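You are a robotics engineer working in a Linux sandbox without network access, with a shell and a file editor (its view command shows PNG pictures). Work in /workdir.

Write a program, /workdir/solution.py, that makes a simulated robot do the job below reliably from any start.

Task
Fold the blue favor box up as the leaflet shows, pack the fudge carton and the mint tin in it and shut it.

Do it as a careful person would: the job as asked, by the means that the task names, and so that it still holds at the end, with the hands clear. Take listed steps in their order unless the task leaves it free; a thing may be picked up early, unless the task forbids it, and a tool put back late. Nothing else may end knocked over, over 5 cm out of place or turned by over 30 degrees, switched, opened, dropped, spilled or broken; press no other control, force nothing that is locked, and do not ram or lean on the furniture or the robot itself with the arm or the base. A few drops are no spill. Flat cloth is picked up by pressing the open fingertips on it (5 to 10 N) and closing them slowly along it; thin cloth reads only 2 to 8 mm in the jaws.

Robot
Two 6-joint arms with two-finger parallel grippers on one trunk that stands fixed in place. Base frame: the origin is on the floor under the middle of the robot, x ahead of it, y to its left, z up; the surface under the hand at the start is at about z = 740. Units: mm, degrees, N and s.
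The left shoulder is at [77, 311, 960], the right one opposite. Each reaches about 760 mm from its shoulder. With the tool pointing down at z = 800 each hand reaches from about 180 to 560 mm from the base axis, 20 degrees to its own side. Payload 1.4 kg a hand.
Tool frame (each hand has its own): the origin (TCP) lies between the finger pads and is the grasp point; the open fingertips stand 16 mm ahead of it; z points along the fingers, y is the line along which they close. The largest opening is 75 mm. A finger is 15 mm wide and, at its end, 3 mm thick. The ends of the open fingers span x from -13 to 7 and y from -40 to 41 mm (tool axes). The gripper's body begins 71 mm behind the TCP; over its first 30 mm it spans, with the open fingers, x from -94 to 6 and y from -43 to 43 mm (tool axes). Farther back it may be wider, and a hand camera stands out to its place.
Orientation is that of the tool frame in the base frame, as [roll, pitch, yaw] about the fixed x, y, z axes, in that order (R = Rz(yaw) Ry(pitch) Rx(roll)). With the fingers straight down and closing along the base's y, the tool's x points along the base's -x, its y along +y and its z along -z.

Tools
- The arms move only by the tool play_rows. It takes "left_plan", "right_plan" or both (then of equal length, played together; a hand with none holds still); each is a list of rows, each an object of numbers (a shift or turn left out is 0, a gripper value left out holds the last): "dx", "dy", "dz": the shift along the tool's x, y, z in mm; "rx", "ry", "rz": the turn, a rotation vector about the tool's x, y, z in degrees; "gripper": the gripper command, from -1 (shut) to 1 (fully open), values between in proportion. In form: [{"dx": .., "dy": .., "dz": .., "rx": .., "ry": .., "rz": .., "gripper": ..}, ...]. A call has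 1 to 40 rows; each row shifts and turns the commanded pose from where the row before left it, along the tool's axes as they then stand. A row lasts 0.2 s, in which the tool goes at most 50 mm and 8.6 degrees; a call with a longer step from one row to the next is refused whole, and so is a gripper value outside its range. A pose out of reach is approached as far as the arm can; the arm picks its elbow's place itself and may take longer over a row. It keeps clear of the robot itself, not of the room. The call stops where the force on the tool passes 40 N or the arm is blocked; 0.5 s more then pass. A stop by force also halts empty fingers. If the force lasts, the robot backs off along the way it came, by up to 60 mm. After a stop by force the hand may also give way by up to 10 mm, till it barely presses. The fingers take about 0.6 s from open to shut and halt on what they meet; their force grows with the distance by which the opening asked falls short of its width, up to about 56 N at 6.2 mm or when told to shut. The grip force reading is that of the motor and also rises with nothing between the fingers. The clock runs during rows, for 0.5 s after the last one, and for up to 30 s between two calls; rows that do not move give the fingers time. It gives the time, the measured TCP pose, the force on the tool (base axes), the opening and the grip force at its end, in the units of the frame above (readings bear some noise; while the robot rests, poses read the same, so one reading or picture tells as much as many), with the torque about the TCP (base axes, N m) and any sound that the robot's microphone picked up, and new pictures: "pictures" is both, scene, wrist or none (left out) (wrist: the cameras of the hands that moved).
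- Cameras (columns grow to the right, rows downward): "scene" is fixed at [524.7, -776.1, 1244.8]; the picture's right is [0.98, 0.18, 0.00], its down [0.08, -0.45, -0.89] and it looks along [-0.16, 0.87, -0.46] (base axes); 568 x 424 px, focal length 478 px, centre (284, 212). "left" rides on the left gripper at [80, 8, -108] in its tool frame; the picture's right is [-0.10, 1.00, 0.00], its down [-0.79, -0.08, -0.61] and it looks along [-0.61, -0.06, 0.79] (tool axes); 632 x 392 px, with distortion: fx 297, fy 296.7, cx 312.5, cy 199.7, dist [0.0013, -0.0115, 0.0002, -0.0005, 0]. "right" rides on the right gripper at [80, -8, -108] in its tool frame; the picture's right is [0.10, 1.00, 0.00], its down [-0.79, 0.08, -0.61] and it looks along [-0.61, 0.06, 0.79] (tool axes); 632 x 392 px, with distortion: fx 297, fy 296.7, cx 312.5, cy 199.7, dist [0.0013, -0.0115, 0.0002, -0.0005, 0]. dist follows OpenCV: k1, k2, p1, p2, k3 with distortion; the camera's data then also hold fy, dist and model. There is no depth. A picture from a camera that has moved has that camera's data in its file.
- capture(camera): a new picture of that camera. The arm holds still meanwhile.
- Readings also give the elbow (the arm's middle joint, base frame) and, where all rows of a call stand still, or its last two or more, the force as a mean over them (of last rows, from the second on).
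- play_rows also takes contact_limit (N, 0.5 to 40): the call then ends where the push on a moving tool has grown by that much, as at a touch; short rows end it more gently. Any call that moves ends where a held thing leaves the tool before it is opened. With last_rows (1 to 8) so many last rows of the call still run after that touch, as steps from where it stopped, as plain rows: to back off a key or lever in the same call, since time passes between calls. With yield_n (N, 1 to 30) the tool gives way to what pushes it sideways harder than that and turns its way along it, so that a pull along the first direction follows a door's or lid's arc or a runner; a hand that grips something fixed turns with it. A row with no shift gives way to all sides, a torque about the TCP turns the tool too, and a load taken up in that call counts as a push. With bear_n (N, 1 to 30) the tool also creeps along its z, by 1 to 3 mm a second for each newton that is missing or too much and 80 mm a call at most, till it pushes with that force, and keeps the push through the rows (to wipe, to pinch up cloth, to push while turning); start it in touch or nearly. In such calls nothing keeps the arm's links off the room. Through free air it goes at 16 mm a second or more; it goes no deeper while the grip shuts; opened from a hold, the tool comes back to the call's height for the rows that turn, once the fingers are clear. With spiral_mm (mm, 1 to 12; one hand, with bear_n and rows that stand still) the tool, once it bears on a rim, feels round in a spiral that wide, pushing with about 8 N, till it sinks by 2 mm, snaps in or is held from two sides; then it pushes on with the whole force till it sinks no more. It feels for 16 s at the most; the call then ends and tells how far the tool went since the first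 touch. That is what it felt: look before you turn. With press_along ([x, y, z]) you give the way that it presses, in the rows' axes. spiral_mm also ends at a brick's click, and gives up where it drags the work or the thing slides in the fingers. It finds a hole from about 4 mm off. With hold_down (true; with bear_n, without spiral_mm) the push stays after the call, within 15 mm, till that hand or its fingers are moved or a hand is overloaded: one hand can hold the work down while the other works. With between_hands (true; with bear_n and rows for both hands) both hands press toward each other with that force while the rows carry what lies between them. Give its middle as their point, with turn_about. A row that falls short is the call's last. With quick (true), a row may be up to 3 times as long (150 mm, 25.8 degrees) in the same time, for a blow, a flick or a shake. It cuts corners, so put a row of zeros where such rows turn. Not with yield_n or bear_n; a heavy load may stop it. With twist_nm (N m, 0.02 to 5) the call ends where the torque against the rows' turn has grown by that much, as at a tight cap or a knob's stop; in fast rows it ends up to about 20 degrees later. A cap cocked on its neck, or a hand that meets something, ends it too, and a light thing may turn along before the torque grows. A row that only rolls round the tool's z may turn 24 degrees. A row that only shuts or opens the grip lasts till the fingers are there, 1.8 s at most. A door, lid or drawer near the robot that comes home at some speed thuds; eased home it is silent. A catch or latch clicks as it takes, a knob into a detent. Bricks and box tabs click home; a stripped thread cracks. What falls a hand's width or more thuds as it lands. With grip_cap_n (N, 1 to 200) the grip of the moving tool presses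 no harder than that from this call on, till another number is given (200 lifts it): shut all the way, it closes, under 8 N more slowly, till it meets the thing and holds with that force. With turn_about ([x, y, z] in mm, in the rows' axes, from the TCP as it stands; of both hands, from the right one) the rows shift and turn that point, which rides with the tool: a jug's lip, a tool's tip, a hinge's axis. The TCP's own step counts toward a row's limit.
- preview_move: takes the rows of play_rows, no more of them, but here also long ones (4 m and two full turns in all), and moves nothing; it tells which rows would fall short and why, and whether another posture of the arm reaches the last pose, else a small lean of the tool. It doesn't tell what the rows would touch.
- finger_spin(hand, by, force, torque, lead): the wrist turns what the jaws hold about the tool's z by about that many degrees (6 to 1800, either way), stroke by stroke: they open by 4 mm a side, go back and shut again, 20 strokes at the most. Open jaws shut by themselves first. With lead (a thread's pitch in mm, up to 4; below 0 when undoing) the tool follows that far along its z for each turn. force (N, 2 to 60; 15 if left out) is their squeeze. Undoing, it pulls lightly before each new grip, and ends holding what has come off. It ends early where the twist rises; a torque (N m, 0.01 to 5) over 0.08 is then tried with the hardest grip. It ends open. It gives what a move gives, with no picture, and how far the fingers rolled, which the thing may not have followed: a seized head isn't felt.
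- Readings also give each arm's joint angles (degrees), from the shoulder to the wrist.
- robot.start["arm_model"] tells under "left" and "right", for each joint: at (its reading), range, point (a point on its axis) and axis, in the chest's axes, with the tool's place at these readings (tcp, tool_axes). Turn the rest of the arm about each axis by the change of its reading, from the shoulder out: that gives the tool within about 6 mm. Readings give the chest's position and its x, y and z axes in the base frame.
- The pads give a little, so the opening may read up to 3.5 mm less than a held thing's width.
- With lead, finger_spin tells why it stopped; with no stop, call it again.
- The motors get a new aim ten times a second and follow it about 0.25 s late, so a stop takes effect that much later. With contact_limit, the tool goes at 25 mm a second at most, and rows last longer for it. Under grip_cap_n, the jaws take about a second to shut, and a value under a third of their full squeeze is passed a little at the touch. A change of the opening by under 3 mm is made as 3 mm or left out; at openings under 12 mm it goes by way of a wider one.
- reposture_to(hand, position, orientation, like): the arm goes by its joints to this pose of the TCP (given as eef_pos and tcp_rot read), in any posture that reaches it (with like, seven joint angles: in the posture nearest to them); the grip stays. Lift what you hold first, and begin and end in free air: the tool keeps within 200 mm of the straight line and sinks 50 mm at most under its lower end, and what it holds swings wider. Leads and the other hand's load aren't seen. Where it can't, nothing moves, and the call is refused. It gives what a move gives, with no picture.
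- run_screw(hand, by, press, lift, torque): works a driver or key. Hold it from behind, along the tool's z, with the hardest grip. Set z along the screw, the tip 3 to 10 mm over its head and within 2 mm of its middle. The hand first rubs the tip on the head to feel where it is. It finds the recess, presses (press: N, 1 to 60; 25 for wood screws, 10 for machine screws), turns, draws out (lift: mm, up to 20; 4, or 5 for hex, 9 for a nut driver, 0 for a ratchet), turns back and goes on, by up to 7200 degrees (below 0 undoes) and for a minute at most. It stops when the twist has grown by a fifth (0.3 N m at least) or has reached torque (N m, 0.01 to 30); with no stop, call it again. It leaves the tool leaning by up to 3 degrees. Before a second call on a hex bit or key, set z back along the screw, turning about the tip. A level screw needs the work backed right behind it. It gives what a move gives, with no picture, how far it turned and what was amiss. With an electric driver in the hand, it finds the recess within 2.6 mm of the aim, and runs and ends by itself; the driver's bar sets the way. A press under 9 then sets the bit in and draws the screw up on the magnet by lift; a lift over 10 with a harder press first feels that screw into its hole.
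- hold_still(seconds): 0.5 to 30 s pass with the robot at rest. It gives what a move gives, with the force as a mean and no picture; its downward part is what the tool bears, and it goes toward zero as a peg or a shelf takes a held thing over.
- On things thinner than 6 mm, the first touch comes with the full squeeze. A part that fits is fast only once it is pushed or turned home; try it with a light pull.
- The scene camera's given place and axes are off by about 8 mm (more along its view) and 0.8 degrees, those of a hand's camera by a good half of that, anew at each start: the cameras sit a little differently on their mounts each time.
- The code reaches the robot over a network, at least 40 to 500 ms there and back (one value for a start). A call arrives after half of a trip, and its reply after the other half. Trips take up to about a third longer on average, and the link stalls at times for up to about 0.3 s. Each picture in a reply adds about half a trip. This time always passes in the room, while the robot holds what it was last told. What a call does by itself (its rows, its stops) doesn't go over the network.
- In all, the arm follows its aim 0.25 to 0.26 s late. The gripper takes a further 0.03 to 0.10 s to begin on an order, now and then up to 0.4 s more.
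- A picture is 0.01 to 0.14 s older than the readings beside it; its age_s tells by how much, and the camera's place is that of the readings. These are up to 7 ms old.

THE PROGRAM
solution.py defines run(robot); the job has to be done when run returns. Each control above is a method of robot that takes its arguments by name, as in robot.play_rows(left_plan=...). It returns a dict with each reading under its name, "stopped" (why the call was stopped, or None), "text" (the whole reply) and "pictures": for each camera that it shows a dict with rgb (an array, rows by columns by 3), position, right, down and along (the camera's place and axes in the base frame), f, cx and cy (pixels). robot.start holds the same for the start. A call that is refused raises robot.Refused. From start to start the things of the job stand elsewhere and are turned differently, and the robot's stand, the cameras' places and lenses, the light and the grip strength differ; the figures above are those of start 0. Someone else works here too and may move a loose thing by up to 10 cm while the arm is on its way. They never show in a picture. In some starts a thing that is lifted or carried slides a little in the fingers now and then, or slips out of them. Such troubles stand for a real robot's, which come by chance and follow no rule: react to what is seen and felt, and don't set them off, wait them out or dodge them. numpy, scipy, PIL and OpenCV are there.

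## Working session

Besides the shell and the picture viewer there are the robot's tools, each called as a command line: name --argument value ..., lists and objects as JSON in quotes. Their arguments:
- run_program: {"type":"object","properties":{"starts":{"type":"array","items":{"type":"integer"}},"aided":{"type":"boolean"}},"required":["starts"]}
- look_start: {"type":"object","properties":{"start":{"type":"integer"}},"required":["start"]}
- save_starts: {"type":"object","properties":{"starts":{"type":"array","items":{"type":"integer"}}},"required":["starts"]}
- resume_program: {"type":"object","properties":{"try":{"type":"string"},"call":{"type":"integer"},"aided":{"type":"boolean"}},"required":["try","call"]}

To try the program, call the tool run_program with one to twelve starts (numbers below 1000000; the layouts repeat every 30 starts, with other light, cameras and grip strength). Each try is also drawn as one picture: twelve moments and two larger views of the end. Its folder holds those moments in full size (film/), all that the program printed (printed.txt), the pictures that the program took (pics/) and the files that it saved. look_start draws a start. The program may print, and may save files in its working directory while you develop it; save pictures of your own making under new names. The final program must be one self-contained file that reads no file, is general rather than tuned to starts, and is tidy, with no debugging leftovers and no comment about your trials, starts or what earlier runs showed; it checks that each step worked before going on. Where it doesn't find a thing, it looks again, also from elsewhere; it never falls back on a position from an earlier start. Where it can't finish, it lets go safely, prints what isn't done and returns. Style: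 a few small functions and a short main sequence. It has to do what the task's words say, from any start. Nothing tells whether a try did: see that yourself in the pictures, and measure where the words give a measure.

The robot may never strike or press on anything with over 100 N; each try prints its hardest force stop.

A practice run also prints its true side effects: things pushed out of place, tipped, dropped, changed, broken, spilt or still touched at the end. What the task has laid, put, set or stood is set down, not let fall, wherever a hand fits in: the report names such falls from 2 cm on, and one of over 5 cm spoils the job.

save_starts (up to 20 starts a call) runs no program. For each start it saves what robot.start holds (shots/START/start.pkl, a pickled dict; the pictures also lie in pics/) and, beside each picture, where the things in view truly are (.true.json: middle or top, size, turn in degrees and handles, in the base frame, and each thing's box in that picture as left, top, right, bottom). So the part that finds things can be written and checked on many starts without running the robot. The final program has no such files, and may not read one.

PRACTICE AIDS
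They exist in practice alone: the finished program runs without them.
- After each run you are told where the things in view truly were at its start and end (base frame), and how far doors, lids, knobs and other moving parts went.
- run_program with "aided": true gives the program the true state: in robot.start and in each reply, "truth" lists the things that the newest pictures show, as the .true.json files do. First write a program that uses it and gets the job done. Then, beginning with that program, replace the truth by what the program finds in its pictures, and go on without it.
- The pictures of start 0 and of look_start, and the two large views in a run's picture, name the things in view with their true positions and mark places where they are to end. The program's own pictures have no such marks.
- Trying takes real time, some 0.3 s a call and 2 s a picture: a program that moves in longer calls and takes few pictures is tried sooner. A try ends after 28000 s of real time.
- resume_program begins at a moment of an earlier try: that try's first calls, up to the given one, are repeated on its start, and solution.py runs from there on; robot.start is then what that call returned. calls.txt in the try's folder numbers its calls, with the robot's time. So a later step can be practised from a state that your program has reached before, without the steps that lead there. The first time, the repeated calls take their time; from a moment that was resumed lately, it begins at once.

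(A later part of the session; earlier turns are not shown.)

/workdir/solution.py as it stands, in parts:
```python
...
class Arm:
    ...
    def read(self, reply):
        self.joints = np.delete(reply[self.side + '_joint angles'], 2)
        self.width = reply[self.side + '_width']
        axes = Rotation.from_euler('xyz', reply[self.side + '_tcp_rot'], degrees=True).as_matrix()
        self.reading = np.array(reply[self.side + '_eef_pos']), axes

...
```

```bash
cd /workdir && cat src/g_fold.py src/h_shut.py src/i_main.py
```

```text
# ---------------------------------------------------------------- folding

def polar(angle, radius):
    """A point of a panel that stands at an angle on the frame's hinge."""
    return radius * np.array([0, -cos(angle), sin(angle)])


def normal(angle):
    return np.array([0, sin(angle), cos(angle)])


def lean(angle):
    return rot(Z, 7) @ rot(X, angle) @ rot(Y, 3)


def hold(rig, frame, x, y, pitch=-5):
    """The holder pins the card to the table with its shut fingers, leaning away from the worker."""
    holder, away = frame.holder, rot(X, -35) @ rot(Y, pitch)
    rig.hover({holder: [frame([x, y, 110], away, opening=0), frame([x, y, 65], away)],
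               frame.worker: [frame([0, -110, 120], lean(12), opening=75)]})
    rig.move({holder: [frame([x, y, 20], away)]}, rest=0)
    rig.move({holder: [frame([x, y, 4], away), frame([x, y, 4], away, -14 * Z)]}, speed=8)


def meet(rig, frame, width, push, height=0):
    """Slides the outer fingertip, so high over the table, up to a panel's edge; gives the table's height as felt."""
    worker, upright = frame.worker, lean(9)
    worker.use(frame.mirror * [-2, -28, 16])
    rig.hover({worker: [frame([0, -width - 15, z], upright, opening=56) for z in (45 + height, 30 + height)]})
    rig.move({worker: [frame([0, -width - 15, 15], upright), frame([0, -width - 15, 0], upright, -7 * Z)]}, speed=10)
    table = frame.where(worker)[2]
    if height:
        rig.move({worker: [frame([0, -width - 15, table + height], upright)]}, speed=5, rest=0)
    for down in [0] if height else [5, 3, 1]:  # a fingertip that clings to the table is eased
        slide = [frame([0, 2 - width, table + height], upright, [0, push * share, -down]) for share in (.6, 1, 1, 1)]
        rig.move({worker: slide}, speed=5)
        if frame.where(worker)[1] > -width - 6:
            break
    return table


def lift(rig, frame, width, drop, top, stance):
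    """Follows a panel's edge, which sticks to the pad, up its arc; drop is the edge's height over the fingertip.

    For each angle, stance gives the finger's lean and the forces along and across the panel."""
    worker, aim = frame.worker, frame.where(frame.worker)
    for _ in range(20):
        point = frame.where(worker) * [0, 1, 1]
        angle = heading([-point[1], point[2] + drop])
        if np.linalg.norm(point + drop * Z) < .65 * width or angle > top + 25:
            break
        if angle > top - 3:
            return
        ahead = min(top, angle + 700 / width)
        lag = np.clip((aim - point) @ normal(angle), -10, 25)
        aim = point + polar(ahead, width) - polar(angle, width) + lag * normal(ahead)
        tilt, along, across = stance(ahead)
        rig.move({worker: [frame(aim, lean(tilt), across * normal(ahead) - polar(ahead, along))]}, speed=6, rest=0)
    raise Failed('the panel slipped off the finger')


def nip(rig, frame, width, top, stance):
    """Lifts a flat panel by the friction of a pad on its edge, far enough for it to stay off the table."""
    worker = frame.worker
    lift(rig, frame, width, -meet(rig, frame, width, 8), top, stance)
    rig.wait(2)
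    away = Way(worker.goal.point + frame.place()[1] @ polar(top, 4), worker.goal.axes)
    rig.move({worker: [away, frame([0, -width - 20, 35], lean(9))]}, speed=10, rest=0)


def reach_under(rig, frame, width, rest, top, push, force):
    """Raises a panel that stands at the angle rest to the angle top; gives the table's height as felt."""
    drop = min(width * sin(rest), 14)
    table = meet(rig, frame, width * cos(rest), np.interp(rest, [25, 70], [6, 1]), width * sin(rest) - drop)
    lift(rig, frame, width, drop - table, top, lambda angle: (4, np.interp(angle, [25, 70], [push, 0]), force))
    return table


def overbend(rig, frame, width, table, top, moment):
    """Bends a steep panel over to the angle top, holds it there and eases off."""
    worker, hinge, angle, more, down = frame.worker, (table + 3) * Z, 65, 0, 0
    worker.use(frame.mirror * [-2, -22, 16])
    for _ in range(16):
        aim = min(top, angle + 30)
        reach, tilt = width - np.interp(aim, [110, 150], [13, 10]), np.interp(aim, [60, 150], [4, 28])
        force = normal(aim) * (moment / reach + more) - down * Z
        rig.move({worker: [frame(hinge + polar(aim, reach), lean(tilt), force, 44)]}, speed=5, rest=3 * int(aim == top))
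        _, y, z = frame.where(worker) - hinge
        angle = heading([-y, z]) % 360
        if angle > top - 1.5:
            break
        if aim > 135:
            down += min(2.5, .4 + .1 * (aim - angle))
        else:
            more += max(0, .06 * (aim - angle - 8))
    rig.wait(8)
    back = [frame(polar(angle, width - 10), lean(20)) for angle in np.linspace(top, 55, 5)]
    rig.move({worker: back + [frame([0, -width, 90], lean(20))]}, speed=10)


def crease(rig, name, hinge, inward, width, pin, top, moment):
    """Folds up a panel that lies on the table; one that fell just short before is bent farther."""
    frame = Frame(rig, hinge, inward)
    hold(rig, frame, *pin)
    rest = rig.sight[name]
    if rest > .45 * top:
        rig.extra[name] += max(3, top - (rest + 3) / .6)
    if rest < 8:
        nip(rig, frame, width, 36, lambda angle: (9 - .35 * angle, 8, moment / width))
        rest = rig.sight[name] = 13
    table = reach_under(rig, frame, width, rest, 72, 6, moment / width)
    overbend(rig, frame, width, table, top + rig.extra[name], moment)
    rig.withdraw([frame.holder])
    rig.sight[name] = .6 * top


def fold_side(rig, side):
    crease(rig, f'{side} side', (0, -86.5 * SIDES[side]), (0, SIDES[side]), 51.3, (0, 100), 152, 130)
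    rig.sight[f'{side} front ear'] = rig.sight[f'{side} back ear'] = -12  # the base bends them back a little


def fold_wing(rig, side):
    crease(rig, f'{side} lid wing', (-182, -82 * SIDES[side]), (0, SIDES[side]), 44.5, (8, 92, 12), 152, 90)


def fold_flap(rig):
    crease(rig, 'lid flap', (-225.6, 0), (1, 0), 44.4, (-28, 72), 90, 120)


def fold_ear(rig, side, end):
    """Grips an ear of a raised side and turns it in."""
    frame, name, start = Frame(rig, (0, 0), (-1, 0)), f'{side} {end} ear', rig.sight[f'{side} {end} ear']
    worker, far, back = frame.worker, SIDES[side] * frame.mirror[1] * -1, 1 if end == 'back' else -1

    def along(angle):
        return np.array([-far * sin(angle), back * cos(angle), 0])

    def at(angle, up=0, opening=None):
        point = [87.5 * far, 58 * back, 31 + up] + (43 + 3 * far) * along(angle)
        return frame(point, rot(Z, wrap(heading(along(75)), 180) + far * back * (max(angle, 25) - 75)), ZERO, opening)
    hold(rig, frame, 0, 200 if end == 'back' else 90)
    rig.hover({worker: [at(start, 74, 64), at(start, 39)]})
    rig.move({worker: [at(start)]}, speed=10, fix=1)
    rig.move({worker: [at(max(start, 25), -2, 0)]}, speed=4, rest=3)
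    if worker.width < 1:
        raise Failed(f'the {name} is not between the fingers')
    rig.move({worker: [at(angle) for angle in between(max(start, 25), 150, 10)]}, speed=8)
    rig.wait(8)
    rig.move({worker: [at(angle) for angle in between(150, 90, 4)]}, speed=8)
    rig.move({worker: [at(88, 1, 30)]}, rest=3)
    rig.withdraw(rig.arms)
    rig.sight[name] = 88


def on_inner_wall(front, top, reach):
    """A point so far beyond the front wall's upper edge, for these angles of that wall and of what follows it."""
    return 1.5 * Z + polar(front, 51.25) + polar(front + top, reach)


def lift_front(rig, frame, flat):
    """Lifts the front wall, with the wall top and the inner wall, far enough to stay off the table."""
    width = 106.5
    if flat:
        nip(rig, frame, width, 30, lambda angle: (9 - .8 * angle, 9, 1.5))
        rig.sight['wall top'] = 15
    reach_under(rig, frame, width, 7, 75, 3, 1.5)
    rig.move({frame.worker: [frame(polar(50, width), lean(10)), frame([0, -125, 100], lean(20))]}, speed=12, rest=0)
    rig.withdraw([frame.holder])
    rig.sight['front wall'], rig.sight['wall top'] = 30, 25


def finger(frame, point, tilt, opening, force=ZERO, side=1):
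    """The worker's inner fingertip, or with side -1 its outer one, is at the point."""
    return frame(point - side * rot(X, tilt) @ Y * opening / 2, rot(X, tilt), force, opening)


def sweep_front(rig, frame):
    """The back of the inner finger stands the front wall up and lays the inner wall over the ears."""
    def behind(front, rest):
        angle = front + rest
        point = on_inner_wall(front, rest, 38) - max(1.5, 25.5 - .3 * angle) * normal(angle)
        return finger(frame, point, np.interp(angle, [90, 180], [25, 5]), 56, 2 * normal((front + angle) / 2))
    worker = frame.worker
    rig.hover({worker: [finger(frame, [0, -120, z], 25, 56) for z in (100, 34)]})
    for angles in (*np.linspace((22, 16), (50, 70), 5), (70, 72), (88, 72)):
        rig.move({worker: [behind(*angles)]}, speed=6, rest=0)
    rig.move({worker: [finger(frame, 52.75 * Z + polar(a, 40) - 1.5 * normal(a), 45 - a / 4.5, 56, 4 * normal(a))
                       for a in (170, 180)]}, speed=6)


def prop_front(rig, frame, front):
    """The outer finger stands up a front wall whose inner wall is bent over already.

    The pad clings to the wall's edge on the way up, so it takes a new hold lower down."""
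    def outer(point, force=ZERO, tilt=50, opening=75):
        return finger(frame, point, tilt, opening, force, -1)
    worker, start = frame.worker, max(front - 8, 3)
    rig.hover({worker: [outer(polar(start, 42) + polar(40, 75) - 6 * Y)]})
    for first in start, 42:
        rig.move({worker: [outer(polar(first, 42) - 14 * Y + 2 * Z)]}, speed=8, fix=1)
        rig.move({worker: [outer(polar(angle, 42) - 2 * Y + 2 * Z, 2.5 * normal(angle))
                           for angle in np.linspace(first, 90, 6)]}, speed=5, rest=3)
    rig.move({worker: [outer([0, -1, 42], 3 * Y, 50, 48), outer([0, -1, 42], [0, 3, -3], 16, 44)]}, speed=5, turn=4)


def roll_front(rig, frame):
    """The fingers straddle the front wall and the inner wall, and turn that one down."""
    for a in (15, 30, 45):
        point = 52.75 * Z + 6.85 * Y + polar(180 + a, 36) - 1.5 * normal(180 + a)
        way = finger(frame, point, max(0, 5 - a / 6), point[1] + 1.5 + max(0, 10 - a / 3), [0, .8, -5 * cos(a)])
        rig.move({frame.worker: [way]}, speed=4, rest=2)
        if a > 15 and abs(frame.lag(frame.worker)[1]) > 10:
            raise Failed('the walls are not between the fingers')


def lock_front(rig, frame):
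    """Pinches both walls together at their foot, where the tabs drag on the floor, and presses the tabs home."""
    worker, rig.clicks = frame.worker, 0

    def pinch(height, opening, down):
        way = frame([0, max(3.5, opening / 2 - 2), height], force=[0, .8, -down], opening=opening)
        rig.move({worker: [way]}, speed=3, rest=3)
    for _ in range(3):
        pinch(5, 32, 4)
        pinch(7, 0, -1)
        if worker.width < 12:
            break
    for _ in range(3):
        pinch(7, 13, 0)
        pinch(28, 13, -2)
        pinch(26, 0, 0)
        rig.grip(worker, 0, grip_cap_n=10)
        for force in 10, 16, 22:
            pinch(20, 0, force)
        pinch(18, 0, 0)
        rig.grip(worker, 13, grip_cap_n=200)
        if rig.clicks > 1:
            break
    rig.grip(worker, 40)


def fold_front(rig):
    frame, sight = Frame(rig, (61.5, 0), (-1, 0)), rig.sight
    front, rest = sight['front wall'], sight['wall top'] + sight['inner wall']
    _, y, z = on_inner_wall(front, rest, 55)
    hold(rig, frame, 0, 82)
    if y < -60 and z < 35:
        return lift_front(rig, frame, z < 10)
    if rest > 60:
        prop_front(rig, frame, front)
    else:
        sweep_front(rig, frame)
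    roll_front(rig, frame)
    lock_front(rig, frame)
    rig.withdraw(rig.arms, 120)
    sight['front wall'], sight['wall top'], sight['inner wall'] = (90, 84, 96) if rig.clicks else (50, 50, 55)


def on_lid(back, lid, reach, out):
    """A point so far along the lid and so far outside it, for these angles of the back wall and the lid."""
    return 1.5 * Z + polar(back, 51) + polar(back + lid, reach) - out * normal(back + lid)


def on_flap(back, lid, flap, reach, out=0):
    return on_lid(back, lid, 113.1, 0) + polar(back + lid + flap, reach) - out * normal(back + lid + flap)


def raise_back(rig):
    """Draws the back wall up by the lid's flap, so that wall and lid stay off the table."""
    frame = Frame(rig, (-61.5, 0), (1, 0))
    worker, keys = frame.worker, [(0, 0, 72), (30, 5, 62), (55, 4, 50), (76, 0, 36), (40, 2, 60)]

    def at(angles, reach=17, opening=None):
        turn = rot(X, 90 - sum(angles)) @ rot(Y, -28)
        return frame(on_flap(*angles, reach), turn, normal(angles[0]) * min(1, angles[0] / 60), opening)
    hold(rig, frame, 0, 55)
    rig.hover({worker: [at(keys[0], 110, 60), at(keys[0], 70)]})
    rig.move({worker: [at(keys[0])]}, speed=10, fix=1)
    rig.grip(worker, 0)
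    for start, end in zip(keys, keys[1:]):
        if end == keys[-1]:
            rig.wait(6)
        rig.move({worker: [at(angles) for angles in between(start, end, 5)]}, speed=12)
    rig.move({worker: [at(keys[-1], 17, 0), at(keys[-1], 20, 75), at(keys[-1], 55)]}, speed=2)
    rig.travel({worker: [frame([0, -130, 200], rot(X, 20) @ rot(Y, -30))]})
    rig.withdraw([frame.holder])
    rig.sight['back wall'] = 33


# ---------------------------------------------------------------- packing and shutting

# Each thing's place along the box, and how far toward the front it may lie and leave room for the flap.
PLACES = {'fudge carton': (36, 7), 'mint tin': (-34, 27)}


def pack(rig, name):
    """Sets a thing into its half of the box, over the front wall or round the lid; true once it is seen there."""
    rig.survey()
    bring(rig, FOR_LID)
    place, frame = locate(rig, name), Frame(rig, (0, 0), (1, 0))
    (origin, axes), (half, room) = frame.place(), PLACES[name]
    x, y = (place[:2] - origin[:2]) @ axes[:2, :2]
    if abs(x) < 75 and -45 < y < room:
        return True
    arm = pick(rig, name, place)
    if np.hypot(x, y) < 170:
        rise, route = 74, []
    elif arm is rig.left:
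        rise, route = 18, [(half, 145, 25), (half, 135, 78)]
    else:
        rise, route = 18, [(155, -280, 25), (155, -110, 25), (142, -20, 80)]
    *path, end = [frame(point, rot(Z, -90 * arm.sign)) for point in route + [(half, -3, 78), (half, -3, 7)]]
    carry_thing(rig, arm, name, [lifted(arm.goal, rise)] + path)
    set_down(rig, arm, name, end)


def push_lid(frame, back, lid, reach=80, out=3):
    """The worker's shut fingertips push on the outside of the lid."""
    angle = back + lid
    force = normal(angle) * (out < 5) * np.interp(angle, [50, 105], [1, 160 / reach])
    turn = rot(X, np.interp(angle, [36, 110], [70, 45])) @ rot(Y, -17)
    return frame(on_lid(back, lid, reach, out) - 20 * X, turn, force)


def lower_lid(rig, frame):
    """Pushes the back wall upright and the lid over, while the holder keeps the box down by its front rim."""
    worker, holder, level = frame.worker, frame.holder, rot(X, -68)
    start = rig.sight['back wall'], rig.sight['lid']
    rig.hover({holder: [frame([0, 170, 110], level, opening=0), frame([0, 104, 75], level)]})
    under = push_lid(frame, *start, out=22)
    rig.travel({worker: [frame([0, -230, 200], rot(X, 40) @ rot(Y, -17), opening=0),
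                         Way(under.point - 100 * frame.place()[1][:, 1], under.axes)]})
    rig.move({holder: [frame([0, 104, 62], level)], worker: [under]}, speed=12, fix=1)
    rig.move({holder: [frame([0, 104, 56], level, force) for force in ([0, 0, -6], [0, -5, -14])]}, speed=5)
    keys = start, (70, start[1] + 4), (88, start[1] + 10), (90, max(35, start[1] + 10)), (90, 55)
    for start, end in zip(keys, keys[1:]):
        rig.move({worker: [push_lid(frame, *angles) for angles in between(start, end, 3)]}, speed=8)
    rig.move({worker: [push_lid(frame, 90, 55)]}, fix=1)
    away = [frame([0, 104, 56], level, -5 * Z), frame([0, 106, 64], level), frame([0, 165, 70], level)]
    rig.move({holder: away}, speed=8)
    rig.move({holder: [frame([0, 165, 115], level)]}, speed=10, rest=0)
    rig.move({worker: [push_lid(frame, 90, 60, 52)]}, speed=5, fix=2)


def on_top(frame, lid, tilt, opening, force=ZERO, up=0):
    """One fingertip stands on the lid, the other toward the front."""
    point = on_lid(90, lid, 85, 1.5) + rot(X, -tilt) @ Y * opening / 2 + up * Z
    return frame(point, rot(X, -tilt) @ rot(Y, -5), force, opening)


def on_lid_and_flap(frame, lid, flap, force=ZERO, up=0):
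    span = on_flap(90, lid, flap, 27, 1.5) - on_lid(90, lid, 85, 1.5)
    return on_top(frame, lid, -heading(span[1:]), np.linalg.norm(span) - 2, force, up)


def behind_box(frame, y, push=0, z=44):
    return frame([0, y, z], rot(X, 38) @ rot(Y, -12), [0, push, -.3 * push])


def tuck_flap(rig, frame):
    """One finger keeps the lid down, the other bends the flap in behind the front wall; the back is backed up."""
    backer, tucker, trim = frame.worker, frame.holder, -Z
    rig.move({tucker: [frame([0, 165, 150], rot(X, -30)), on_lid_and_flap(frame, 61, 60, up=22)]}, speed=15, fix=1)
    rig.move({tucker: [on_lid_and_flap(frame, 61, 66, trim)]}, speed=4)
    retreat = [push_lid(frame, 90, 61, 40, 18), behind_box(frame, -22, 0, 85), behind_box(frame, -22)]
    rig.move({backer: retreat}, speed=12, rest=0)
    rig.move({backer: [behind_box(frame, -3)]}, speed=5, fix=1)
    for lid, flap, push in (61, 80, 1), (61, 96, 2), (62, 112, 2.5), (68, 111, 2.5), (72, 108, 2), (74, 106, 2):
        rig.move({tucker: [on_lid_and_flap(frame, lid, flap, trim + push * normal(90 + lid + flap))],
                  backer: [behind_box(frame, -3, push + 1)]}, speed=4, turn=3)
        trim = trim + frame.lag(tucker).clip(-6, 6) * [0, .08, .25]
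    for lid, tilt, opening in (78, 16, 44), (87, -3, 50):
        rig.move({tucker: [on_top(frame, lid, tilt, opening, min(trim[2], -3) * Z)],
                  backer: [behind_box(frame, -3, 1.5)]}, speed=3, turn=3)


def shut(rig):
    """Brings the lid down with its flap inside, unless that is in already, and presses it flush."""
    frame = Frame(rig, (-61.5, 0), (1, 0))
    if rig.sight['back wall'] < 70:
        lower_lid(rig, frame)
        tuck_flap(rig, frame)
    else:
        rig.hover({frame.worker: [behind_box(frame, -60, 0, 120)], frame.holder: [on_top(frame, 90, -4, 38, up=70)]})
    rig.move({frame.holder: [on_top(frame, 88, -4, 38, -3 * Z), on_top(frame, 90, 0, 38, -5 * Z)]}, speed=3)
    rig.wait(8)
    rig.move({frame.worker: [behind_box(frame, -30), behind_box(frame, -60, 0, 120)]}, speed=15)
    rig.withdraw([frame.holder], 170)
    rig.sight['back wall'], rig.sight['lid'], rig.sight['lid flap'] = 89, 90, 88


# ---------------------------------------------------------------- the job

# Stations: the x, y and heading of the box that give both hands room for a step.
FOR_SIDES, FOR_ENDS, FOR_WINGS, FOR_LID = np.array([[455, 0, 0], [345, 80, 90], [482, 0, 0], [362, 35, 98.]])


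def folding(station, least, action, *arguments):
    """A step that works on the card until the pictures show its hinges at these least angles."""
    def step(rig):
        rig.survey(least)
        if all(rig.sight[name] >= angle for name, angle in least.items()):
            return True
        bring(rig, station)
        action(rig, *arguments)
    return 'fold the ' + ', '.join(least), step


STEPS = [
    ('find the blank', calibrate),
    *[(f'set the {name} aside', partial(set_aside, name=name)) for name in LABELS],
    *[folding(FOR_SIDES, {f'{side} side': 82}, fold_side, side) for side in SIDES],
    *[folding(FOR_ENDS, {f'{side} front ear': 80}, fold_ear, side, 'front') for side in SIDES],
    folding(FOR_ENDS, {'front wall': 84, 'wall top': 40, 'inner wall': 40}, fold_front),
    *[folding(FOR_ENDS, {f'{side} back ear': 78}, fold_ear, side, 'back') for side in SIDES],
    *[folding(FOR_WINGS, {f'{side} lid wing': 87}, fold_wing, side) for side in SIDES],
    folding(FOR_LID, {'lid flap': 42}, fold_flap),
    folding(FOR_LID, {'back wall': 24}, raise_back),
    *[(f'pack the {name}', partial(pack, name=name)) for name in LABELS],
    folding(FOR_LID, {'back wall': 80, 'lid': 78, 'lid flap': 0}, shut)]


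def attempt(rig, what, step, tries=9):
    """Repeats a step until it finds its aim met; after trouble the hands let go and back off."""
    for _ in range(tries):
        try:
            if step(rig):
                return True
        except (Failed, rig.robot.Refused) as trouble:
            print(f'Trouble while trying to {what}: {trouble}')
            rig.recover()
    return False


def run(robot):
    rig = Rig(robot)
    for done, (what, step) in enumerate(STEPS):
        if not attempt(rig, what, step):
            rig.recover()
            print('Not done: ' + '; '.join(what for what, _ in STEPS[done:]))
            return
    print('The box is folded, packed and shut.')
```

```bash
cd /workdir && cat src/*.py > solution.py && python3 -c "import ast;ast.parse(open('solution.py').read())" && python3 -c "import solution" && grep -nE "truth|open\(|pickle|VERB|debug|imwrite|save" solution.py; wc solution.py; cp solution.py clean_v2.py; rm -rf src_v2; cp -r src src_v2; md5sum solution.py; python3 -m pyflakes solution.py 2>&1 | head; cat sm.sh; cat an.sh
```

```text
 1345  8604 67127 solution.py
486a9950850531675e82fd4f5b9b8a33  solution.py
python3.13: No module named pyflakes
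#!/bin/bash
# sm.sh RUN : summary of each try
for d in /workdir/runs/$1*; do echo "$(basename $d): $(awk '/^== /{if(s)printf "%s:%d ",s,$(NF-2)-c; s=$2; c=$(NF-2)} /^END/{printf "%s:%d",s,$3-c}' $d/log.txt)"; awk '/^== /{s=$2} /TROUBLE|FAIL|! stop|out of reach/{print "  s"s,$0}' $d/log.txt | sed -E 's/\.( +|\])/\1/g; s/\[ +/[/g; s/  +/ /g' | cut -c1-170; grep -A22 Traceback $d/printed.txt; done; true
#!/bin/bash
for d in /workdir/runs/$1*; do echo $(basename $d) $(grep -E "step lr" $d/log.txt | grep -oE " (llw|rlw|ls|rs|lf)=[0-9]+/[0-9]{2,3}" | head -9 | sed -E 's/=[0-9]+\//=/'); done
```

run_program --starts '[200,201,202,203,204,205]'

```text
start 200: the program ran to its end; ended at 351 s after 183 calls; force stops 0; side effects: none; picture: runs/121_start200/film.png
truly, at the start (base frame, mm): blue favor box middle [388.0, -5.0, 741.0], turned -120.0 degrees; fudge carton middle [573.0, 102.0, 749.0], turned 73.0 degrees; blue favor box inside top [389.0, -5.0, 743.0], turned -120.0 degrees; mint tin middle [283.0, -232.0, 749.0], turned 17.0 degrees; blue favor box right side middle [331.0, -102.0, 741.0], turned to -0.0 degrees (shut 90.0, open 0.0); blue favor box right front ear middle [256.0, -58.0, 741.0], turned to -0.0 degrees (shut 90.0, open 0.0); blue favor box right back ear middle [407.0, -145.0, 741.0], turned to 0.0 degrees (shut 90.0, open 0.0); blue favor box right lid wing middle [486.0, -178.0, 741.0], turned to 0.0 degrees (shut 90.0, open 0.0); blue favor box front wall middle [312.0, 39.0, 741.0], turned to -0.0 degrees (shut 90.0, open 0.0); blue favor box back wall middle [463.0, -48.0, 741.0], turned to -0.0 degrees (shut 90.0, open 0.0); blue favor box wall top middle [287.0, 54.0, 741.0], turned to -0.0 degrees (shut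 90.0, open 0.0); blue favor box inner wall middle [263.0, 68.0, 741.0], turned to -0.0 degrees (shut 90.0, open 0.0); blue favor box lid middle [534.0, -89.0, 741.0], turned to -0.0 degrees (shut 90.0, open 0.0); blue favor box left side middle [444.0, 92.0, 741.0], turned to -0.0 degrees (shut 90.0, open 0.0); three-shaped numeral middle [449.0, 844.0, 748.0], turned -83.0 degrees; blue favor box lid flap middle [601.0, -128.0, 741.0], turned to 0.0 degrees (shut 90.0, open 0.0)
truly, at the end (base frame, mm): blue favor box middle [388.0, -5.0, 741.0], turned -120.0 degrees; fudge carton middle [716.0, 61.0, 749.0], turned 80.0 degrees; blue favor box inside top [389.0, -5.0, 743.0], turned -120.0 degrees; mint tin middle [283.0, -232.0, 749.0], turned 17.0 degrees; blue favor box left lid wing middle [587.0, -4.0, 741.0], turned to 0.0 degrees (shut 90.0, open 0.0); blue favor box left back ear middle [519.0, 49.0, 741.0], turned to 0.0 degrees (shut 90.0, open 0.0); blue favor box right back ear middle [407.0, -145.0, 741.0], turned to 0.0 degrees (shut 90.0, open 0.0); blue favor box left side middle [444.0, 92.0, 741.0], turned to -0.0 degrees (shut 90.0, open 0.0); blue favor box lid middle [534.0, -89.0, 741.0], turned to -0.0 degrees (shut 90.0, open 0.0); blue favor box right side middle [331.0, -102.0, 741.0], turned to -0.0 degrees (shut 90.0, open 0.0); leaflet middle [848.0, -111.0, 873.0], turned -87.0 degrees; blue favor box lid flap middle [601.0, -128.0, 741.0], turned to 0.0 degrees (shut 90.0, open 0.0); blue favor box right lid wing middle [486.0, -178.0, 741.0], turned to 0.0 degrees (shut 90.0, open 0.0); blue favor box back wall middle [463.0, -48.0, 741.0], turned to -0.0 degrees (shut 90.0, open 0.0); blue favor box right front ear middle [256.0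, -58.0, 741.0], turned to -0.0 degrees (shut 90.0, open 0.0); blue favor box front wall middle [312.0, 39.0, 741.0], turned to -0.0 degrees (shut 90.0, open 0.0)
truly, parts that move: blue favor box right side turns from 90 (shut) to 0 (open) degrees: -0 at the start, -0 to -0 on the way, -0 at the end; blue favor box right front ear turns from 90 (shut) to 0 (open) degrees: -0 at the start, -0 to -0 on the way, -0 at the end; blue favor box right back ear turns from 90 (shut) to 0 (open) degrees: 0 at the start, 0 to 0 on the way, 0 at the end; blue favor box right lid wing turns from 90 (shut) to 0 (open) degrees: 0 at the start, 0 to 0 on the way, 0 at the end; blue favor box front wall turns from 90 (shut) to 0 (open) degrees: -0 at the start, -0 to -0 on the way, -0 at the end; blue favor box back wall turns from 90 (shut) to 0 (open) degrees: -0 at the start, -0 to -0 on the way, -0 at the end; blue favor box wall top turns from 90 (shut) to 0 (open) degrees: -0 at the start, -0 to -0 on the way, -0 at the end; blue favor box inner wall turns from 90 (shut) to 0 (open) degrees: -0 at the start, -0 to -0 on the way, -0 at the end
Trouble while trying to set the fudge carton aside: the fudge carton is not in the left hand
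Trouble while trying to set the fudge carton aside: the fudge carton is not in the left hand
Trouble while trying to set the fudge carton aside: the fudge carton is not in the left hand
Trouble while trying to set the fudge carton aside: the fudge carton is not in the left hand
Trouble while trying to set the fudge carton aside: the fudge carton is not in the left hand
Trouble while trying to set the fudge carton aside: the fudge carton is not in the left hand
Trouble while trying to set the fudge carton aside: the fudge carton is not to be seen
Trouble while trying to set the fudge carton aside: the fudge carton is not to be seen
Trouble while trying to set the fudge carton aside: the fudge carton is not where it was
Not done: set the fudge carton aside; set the mint tin aside; fold the left side; fold the right side; fold the left front ear; fold the right front ear; fold the front wall, wall top, inner wall; fold the left back ear; fold the right back ear; fold the left lid wing; fold the right lid wing; fold the lid flap; fold the back wall; pack the fudge carton; pack the mint tin; fold the back wall, lid, lid flap

start 201: the program ran to its end; ended at 1226 s after 584 calls; force stops 0; side effects: none; picture: runs/121_start201/film.png
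truly, at the start (base frame, mm): blue favor box middle [372.0, -105.0, 741.0], turned 16.0 degrees; fudge carton middle [462.0, 191.0, 749.0], turned 29.0 degrees; blue favor box inside top [372.0, -104.0, 743.0], turned 16.0 degrees; mint tin middle [380.0, -440.0, 749.0], turned -63.0 degrees; blue favor box left lid wing middle [228.0, 32.0, 741.0], turned to 0.0 degrees (shut 90.0, open 0.0); blue favor box lid middle [326.0, 58.0, 741.0], turned to -0.0 degrees (shut 90.0, open 0.0); blue favor box back wall middle [348.0, -21.0, 741.0], turned to -0.0 degrees (shut 90.0, open 0.0); blue favor box left back ear middle [241.0, -53.0, 741.0], turned to 0.0 degrees (shut 90.0, open 0.0); blue favor box inner wall middle [412.0, -244.0, 741.0], turned to -0.0 degrees (shut 90.0, open 0.0); blue favor box lid flap middle [304.0, 132.0, 741.0], turned to 0.0 degrees (shut 90.0, open 0.0); blue favor box wall top middle [404.0, -217.0, 741.0], turned to -0.0 degrees (shut 90.0, open 0.0); blue favor box left front ear middle [289.0, -220.0, 741.0], turned to -0.0 degrees (shut 90.0, open 0.0); blue favor box front wall middle [397.0, -189.0, 741.0], turned to -0.0 degrees (shut 90.0, open 0.0); blue favor box right lid wing middle [422.0, 88.0, 741.0], turned to 0.0 degrees (shut 90.0, open 0.0); blue favor box left side middle [265.0, -136.0, 741.0], turned to -0.0 degrees (shut 90.0, open 0.0); blue favor box right back ear middle [456.0, 9.0, 741.0], turned to 0.0 degrees (shut 90.0, open 0.0)
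truly, at the end (base frame, mm): blue favor box wall top middle [354.0, 107.0, 793.0], turned to 87.9 degrees (shut 90.0, open 0.0); blue favor box front wall middle [354.0, 110.0, 767.0], turned to 89.5 degrees (shut 90.0, open 0.0); blue favor box inner wall middle [355.0, 103.0, 768.0], turned to 91.6 degrees (shut 90.0, open 0.0); blue favor box lid flap middle [355.0, 98.0, 768.0], turned to 85.5 degrees (shut 90.0, open 0.0); blue favor box back wall middle [369.0, -14.0, 767.0], turned to 87.6 degrees (shut 90.0, open 0.0); blue favor box lid middle [362.0, 41.0, 791.0], turned to 93.9 degrees (shut 90.0, open 0.0); blue favor box left lid wing middle [442.0, 54.0, 772.0], turned to 94.8 degrees (shut 90.0, open 0.0); blue favor box left side middle [447.0, 59.0, 767.0], turned to 91.2 degrees (shut 90.0, open 0.0); blue favor box right lid wing middle [281.0, 34.0, 772.0], turned to 91.5 degrees (shut 90.0, open 0.0); blue favor box right side middle [276.0, 38.0, 767.0], turned to 90.3 degrees (shut 90.0, open 0.0); leaflet middle [746.0, -209.0, 873.0], turned -83.0 degrees
truly, parts that move: blue favor box left lid wing turns from 90 (shut) to 0 (open) degrees: 0 at the start, 0 to 160.9 on the way, 94.8 at the end; blue favor box lid turns from 90 (shut) to 0 (open) degrees: -0 at the start, -0.2 to 94 on the way, 93.9 at the end; blue favor box back wall turns from 90 (shut) to 0 (open) degrees: -0 at the start, -2.9 to 90.5 on the way, 87.6 at the end; blue favor box left back ear turns from 90 (shut) to 0 (open) degrees: 0 at the start, -66.1 to 147.9 on the way, 89.5 at the end; blue favor box inner wall turns from 90 (shut) to 0 (open) degrees: -0 at the start, -0.9 to 110.4 on the way, 91.6 at the end; blue favor box lid flap turns from 90 (shut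) to 0 (open) degrees: 0 at the start, 0 to 113.3 on the way, 85.5 at the end; blue favor box wall top turns from 90 (shut) to 0 (open) degrees: -0 at the start, -0 to 98.5 on the way, 87.9 at the end; blue favor box left front ear turns from 90 (shut) to 0 (open) degrees: -0 at the start, -62.9 to 150.3 on the way, 89.6 at the end
Trouble while trying to fold the left side: the panel slipped off the finger
The box is folded, packed and shut.

start 202: the program ran to its end; ended at 1208 s after 566 calls; force stops 0; side effects: none; picture: runs/121_start202/film.png
truly, at the start (base frame, mm): blue favor box middle [394.0, -85.0, 741.0], turned 134.0 degrees; fudge carton middle [442.0, 228.0, 749.0], turned 127.0 degrees; blue favor box inside top [393.0, -86.0, 743.0], turned 134.0 degrees; mint tin middle [461.0, -410.0, 749.0], turned 97.0 degrees; blue favor box right front ear middle [379.0, 56.0, 741.0], turned to -0.0 degrees (shut 90.0, open 0.0); blue favor box right side middle [316.0, -4.0, 741.0], turned to -0.0 degrees (shut 90.0, open 0.0); blue favor box right back ear middle [254.0, -65.0, 741.0], turned to 0.0 degrees (shut 90.0, open 0.0); blue favor box front wall middle [457.0, -24.0, 741.0], turned to -0.0 degrees (shut 90.0, open 0.0); blue favor box wall top middle [478.0, -4.0, 741.0], turned to -0.0 degrees (shut 90.0, open 0.0); blue favor box inner wall middle [498.0, 16.0, 741.0], turned to -0.0 degrees (shut 90.0, open 0.0); blue favor box back wall middle [331.0, -146.0, 741.0], turned to -0.0 degrees (shut 90.0, open 0.0); blue favor box right lid wing middle [201.0, -133.0, 741.0], turned to 0.0 degrees (shut 90.0, open 0.0); blue favor box left front ear middle [535.0, -105.0, 741.0], turned to -0.0 degrees (shut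 90.0, open 0.0); blue favor box left side middle [472.0, -166.0, 741.0], turned to -0.0 degrees (shut 90.0, open 0.0); blue favor box lid middle [273.0, -203.0, 741.0], turned to -0.0 degrees (shut 90.0, open 0.0); blue favor box left lid wing middle [341.0, -277.0, 741.0], turned to 0.0 degrees (shut 90.0, open 0.0)
truly, at the end (base frame, mm): blue favor box middle [368.0, 37.0, 741.0], turned -172.0 degrees; blue favor box wall top middle [359.0, 95.0, 792.0], turned to 93.7 degrees (shut 90.0, open 0.0); blue favor box front wall middle [359.0, 98.0, 767.0], turned to 89.5 degrees (shut 90.0, open 0.0); blue favor box inner wall middle [360.0, 91.0, 767.0], turned to 85.5 degrees (shut 90.0, open 0.0); blue favor box back wall middle [377.0, -25.0, 767.0], turned to 87.7 degrees (shut 90.0, open 0.0); blue favor box lid flap middle [361.0, 87.0, 765.0], turned to 84.0 degrees (shut 90.0, open 0.0); blue favor box lid middle [369.0, 30.0, 789.0], turned to 95.6 degrees (shut 90.0, open 0.0); blue favor box left side middle [454.0, 50.0, 767.0], turned to 90.1 degrees (shut 90.0, open 0.0); blue favor box right lid wing middle [289.0, 20.0, 770.0], turned to 94.1 degrees (shut 90.0, open 0.0); blue favor box right side middle [283.0, 24.0, 767.0], turned to 90.7 degrees (shut 90.0, open 0.0); leaflet middle [797.0, -203.0, 873.0], turned -102.0 degrees
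truly, parts that move: blue favor box right front ear turns from 90 (shut) to 0 (open) degrees: -0 at the start, -63.8 to 150 on the way, 89.6 at the end; blue favor box right side turns from 90 (shut) to 0 (open) degrees: -0 at the start, -0 to 157.2 on the way, 90.7 at the end; blue favor box right back ear turns from 90 (shut) to 0 (open) degrees: 0 at the start, -66.2 to 148.7 on the way, 89.5 at the end; blue favor box front wall turns from 90 (shut) to 0 (open) degrees: -0 at the start, -0 to 90.5 on the way, 89.5 at the end; blue favor box wall top turns from 90 (shut) to 0 (open) degrees: -0 at the start, -0 to 98.3 on the way, 93.7 at the end; blue favor box inner wall turns from 90 (shut) to 0 (open) degrees: -0 at the start, -0.7 to 110.7 on the way, 85.5 at the end; blue favor box back wall turns from 90 (shut) to 0 (open) degrees: -0 at the start, -2.3 to 90.5 on the way, 87.7 at the end; blue favor box right lid wing turns from 90 (shut) to 0 (open) degrees: 0 at the start, 0 to 160 on the way, 94.1 at the end
The box is folded, packed and shut.

start 203: the program ran to its end; ended at 1322 s after 620 calls; force stops 0; side effects: none; picture: runs/121_start203/film.png
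truly, at the start (base frame, mm): blue favor box middle [421.0, -100.0, 741.0], turned -95.0 degrees; fudge carton middle [422.0, 177.0, 749.0], turned -165.0 degrees; blue favor box inside top [423.0, -100.0, 743.0], turned -95.0 degrees; mint tin middle [344.0, -394.0, 749.0], turned -97.0 degrees; blue favor box right front ear middle [324.0, -203.0, 741.0], turned to -0.0 degrees (shut 90.0, open 0.0); blue favor box left front ear middle [344.0, 20.0, 741.0], turned to -0.0 degrees (shut 90.0, open 0.0); red plug middle [440.0, -945.0, 747.0], turned -90.0 degrees
truly, at the end (base frame, mm): blue favor box wall top middle [347.0, 105.0, 792.0], turned to 93.1 degrees (shut 90.0, open 0.0); blue favor box front wall middle [347.0, 109.0, 767.0], turned to 89.5 degrees (shut 90.0, open 0.0); blue favor box back wall middle [366.0, -14.0, 767.0], turned to 87.7 degrees (shut 90.0, open 0.0); blue favor box inner wall middle [348.0, 101.0, 767.0], turned to 86.1 degrees (shut 90.0, open 0.0); blue favor box lid flap middle [349.0, 97.0, 767.0], turned to 84.8 degrees (shut 90.0, open 0.0); blue favor box lid middle [357.0, 40.0, 790.0], turned to 94.8 degrees (shut 90.0, open 0.0); blue favor box left lid wing middle [437.0, 55.0, 771.0], turned to 92.3 degrees (shut 90.0, open 0.0); blue favor box left side middle [441.0, 61.0, 767.0], turned to 91.2 degrees (shut 90.0, open 0.0); blue favor box right lid wing middle [277.0, 30.0, 771.0], turned to 92.7 degrees (shut 90.0, open 0.0); blue favor box right side middle [271.0, 34.0, 767.0], turned to 90.5 degrees (shut 90.0, open 0.0)
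truly, parts that move: blue favor box right front ear turns from 90 (shut) to 0 (open) degrees: -0 at the start, -63.9 to 149.7 on the way, 89.6 at the end; blue favor box left front ear turns from 90 (shut) to 0 (open) degrees: -0 at the start, -45.2 to 149.7 on the way, 89.6 at the end; blue favor box right side turns from 90 (shut) to 0 (open) degrees: -0 at the start, -0 to 157.1 on the way, 90.5 at the end; blue favor box front wall turns from 90 (shut) to 0 (open) degrees: -0 at the start, -0 to 90.5 on the way, 89.5 at the end; blue favor box wall top turns from 90 (shut) to 0 (open) degrees: -0 at the start, -0 to 98.6 on the way, 93.1 at the end; blue favor box inner wall turns from 90 (shut) to 0 (open) degrees: -0 at the start, -0.4 to 112.6 on the way, 86.1 at the end; blue favor box back wall turns from 90 (shut) to 0 (open) degrees: -0 at the start, -2.5 to 90.5 on the way, 87.7 at the end; blue favor box right back ear turns from 90 (shut) to 0 (open) degrees: 0 at the start, -65.9 to 148.7 on the way, 89.5 at the end
Trouble while trying to fold the lid flap: the panel slipped off the finger
Trouble while trying to fold the lid flap: the panel slipped off the finger
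The box is folded, packed and shut.

start 204: the program ran to its end; ended at 1349 s after 625 calls; force stops 0; side effects: none; picture: runs/121_start204/film.png
truly, at the start (base frame, mm): blue favor box middle [419.0, -89.0, 741.0], turned -107.0 degrees; fudge carton middle [453.0, 126.0, 749.0], turned 150.0 degrees; blue favor box inside top [421.0, -89.0, 743.0], turned -107.0 degrees; mint tin middle [429.0, -415.0, 749.0], turned 37.0 degrees; blue favor box right side middle [386.0, -196.0, 741.0], turned to -0.0 degrees (shut 90.0, open 0.0); blue favor box right front ear middle [302.0, -170.0, 741.0], turned to -0.0 degrees (shut 90.0, open 0.0); blue favor box right back ear middle [469.0, -221.0, 741.0], turned to 0.0 degrees (shut 90.0, open 0.0); blue favor box front wall middle [336.0, -63.0, 741.0], turned to -0.0 degrees (shut 90.0, open 0.0); blue favor box wall top middle [308.0, -54.0, 741.0], turned to -0.0 degrees (shut 90.0, open 0.0); blue favor box right lid wing middle [554.0, -236.0, 741.0], turned to 0.0 degrees (shut 90.0, open 0.0); blue favor box back wall middle [502.0, -115.0, 741.0], turned to -0.0 degrees (shut 90.0, open 0.0); blue favor box inner wall middle [281.0, -46.0, 741.0], turned to -0.0 degrees (shut 90.0, open 0.0); blue favor box lid middle [581.0, -139.0, 741.0], turned to -0.0 degrees (shut 90.0, open 0.0); blue favor box left side middle [452.0, 18.0, 741.0], turned to -0.0 degrees (shut 90.0, open 0.0); blue favor box left front ear middle [369.0, 44.0, 741.0], turned to -0.0 degrees (shut 90.0, open 0.0); blue favor box left back ear middle [535.0, -8.0, 741.0], turned to 0.0 degrees (shut 90.0, open 0.0)
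truly, at the end (base frame, mm): blue favor box wall top middle [354.0, 104.0, 793.0], turned to 86.6 degrees (shut 90.0, open 0.0); blue favor box front wall middle [354.0, 107.0, 767.0], turned to 89.5 degrees (shut 90.0, open 0.0); blue favor box inner wall middle [354.0, 100.0, 768.0], turned to 92.6 degrees (shut 90.0, open 0.0); blue favor box lid flap middle [355.0, 96.0, 768.0], turned to 85.5 degrees (shut 90.0, open 0.0); blue favor box back wall middle [367.0, -16.0, 767.0], turned to 87.6 degrees (shut 90.0, open 0.0); blue favor box lid middle [361.0, 39.0, 791.0], turned to 94.2 degrees (shut 90.0, open 0.0); blue favor box left side middle [446.0, 55.0, 767.0], turned to 91.1 degrees (shut 90.0, open 0.0); blue favor box right lid wing middle [281.0, 32.0, 772.0], turned to 93.6 degrees (shut 90.0, open 0.0); blue favor box right side middle [274.0, 36.0, 767.0], turned to 90.0 degrees (shut 90.0, open 0.0)
truly, parts that move: blue favor box right side turns from 90 (shut) to 0 (open) degrees: -0 at the start, -0 to 157.2 on the way, 90 at the end; blue favor box right front ear turns from 90 (shut) to 0 (open) degrees: -0 at the start, -63.3 to 150.6 on the way, 89.6 at the end; blue favor box right back ear turns from 90 (shut) to 0 (open) degrees: 0 at the start, -66.2 to 148.1 on the way, 89.5 at the end; blue favor box front wall turns from 90 (shut) to 0 (open) degrees: -0 at the start, -0.1 to 90.5 on the way, 89.5 at the end; blue favor box wall top turns from 90 (shut) to 0 (open) degrees: -0 at the start, -0 to 98.5 on the way, 86.6 at the end; blue favor box right lid wing turns from 90 (shut) to 0 (open) degrees: 0 at the start, 0 to 158.7 on the way, 93.6 at the end; blue favor box back wall turns from 90 (shut) to 0 (open) degrees: -0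 at the start, -3.3 to 90.5 on the way, 87.6 at the end; blue favor box inner wall turns from 90 (shut) to 0 (open) degrees: -0 at the start, -0 to 111.3 on the way, 92.6 at the end
Trouble while trying to fold the right side: the panel slipped off the finger
Trouble while trying to fold the lid flap: the panel slipped off the finger
The box is folded, packed and shut.

start 205: the program ran to its end; ended at 1277 s after 605 calls; force stops 0; side effects: none; picture: runs/121_start205/film.png
truly, at the start (base frame, mm): blue favor box middle [318.0, -47.0, 741.0], turned -67.0 degrees; fudge carton middle [383.0, 246.0, 749.0], turned -106.0 degrees; blue favor box inside top [320.0, -46.0, 743.0], turned -67.0 degrees; mint tin middle [549.0, -161.0, 749.0], turned 174.0 degrees; blue favor box left back ear middle [356.0, 90.0, 741.0], turned to 0.0 degrees (shut 90.0, open 0.0); blue favor box left side middle [275.0, 56.0, 741.0], turned to -0.0 degrees (shut 90.0, open 0.0); blue favor box left lid wing middle [439.0, 112.0, 741.0], turned to 0.0 degrees (shut 90.0, open 0.0); blue favor box back wall middle [399.0, -14.0, 741.0], turned to -0.0 degrees (shut 90.0, open 0.0); blue favor box left front ear middle [195.0, 23.0, 741.0], turned to -0.0 degrees (shut 90.0, open 0.0); blue favor box lid middle [475.0, 18.0, 741.0], turned to -0.0 degrees (shut 90.0, open 0.0); blue favor box front wall middle [238.0, -81.0, 741.0], turned to -0.0 degrees (shut 90.0, open 0.0); blue favor box wall top middle [211.0, -92.0, 741.0], turned to -0.0 degrees (shut 90.0, open 0.0); blue favor box lid flap middle [546.0, 48.0, 741.0], turned to -0.0 degrees (shut 90.0, open 0.0); blue favor box inner wall middle [185.0, -103.0, 741.0], turned to -0.0 degrees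 (shut 90.0, open 0.0); blue favor box right back ear middle [441.0, -117.0, 741.0], turned to 0.0 degrees (shut 90.0, open 0.0); blue favor box right side middle [361.0, -151.0, 741.0], turned to -0.0 degrees (shut 90.0, open 0.0)
truly, at the end (base frame, mm): blue favor box wall top middle [351.0, 104.0, 793.0], turned to 86.6 degrees (shut 90.0, open 0.0); blue favor box front wall middle [351.0, 107.0, 767.0], turned to 89.4 degrees (shut 90.0, open 0.0); blue favor box inner wall middle [351.0, 100.0, 768.0], turned to 92.5 degrees (shut 90.0, open 0.0); blue favor box lid flap middle [352.0, 95.0, 768.0], turned to 85.5 degrees (shut 90.0, open 0.0); blue favor box back wall middle [363.0, -17.0, 767.0], turned to 87.6 degrees (shut 90.0, open 0.0); blue favor box lid middle [358.0, 38.0, 791.0], turned to 94.2 degrees (shut 90.0, open 0.0); blue favor box left side middle [443.0, 54.0, 767.0], turned to 90.8 degrees (shut 90.0, open 0.0); blue favor box right lid wing middle [276.0, 32.0, 772.0], turned to 91.4 degrees (shut 90.0, open 0.0); blue favor box right side middle [271.0, 37.0, 767.0], turned to 89.8 degrees (shut 90.0, open 0.0); leaflet middle [758.0, -222.0, 873.0], turned -99.0 degrees
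truly, parts that move: blue favor box left back ear turns from 90 (shut) to 0 (open) degrees: 0 at the start, -65.2 to 146.7 on the way, 89.5 at the end; blue favor box left side turns from 90 (shut) to 0 (open) degrees: -0 at the start, -0 to 156.8 on the way, 90.8 at the end; blue favor box left lid wing turns from 90 (shut) to 0 (open) degrees: 0 at the start, 0 to 158.3 on the way, 93.2 at the end; blue favor box back wall turns from 90 (shut) to 0 (open) degrees: -0 at the start, -1.1 to 90.5 on the way, 87.6 at the end; blue favor box left front ear turns from 90 (shut) to 0 (open) degrees: -0 at the start, -62.6 to 149.9 on the way, 89.6 at the end; blue favor box lid turns from 90 (shut) to 0 (open) degrees: -0 at the start, -0.3 to 94.2 on the way, 94.2 at the end; blue favor box front wall turns from 90 (shut) to 0 (open) degrees: -0 at the start, -0 to 90.5 on the way, 89.4 at the end; blue favor box wall top turns from 90 (shut) to 0 (open) degrees: -0 at the start, -0 to 98.7 on the way, 86.6 at the end
Trouble while trying to fold the left side: the panel slipped off the finger
The box is folded, packed and shut.
```

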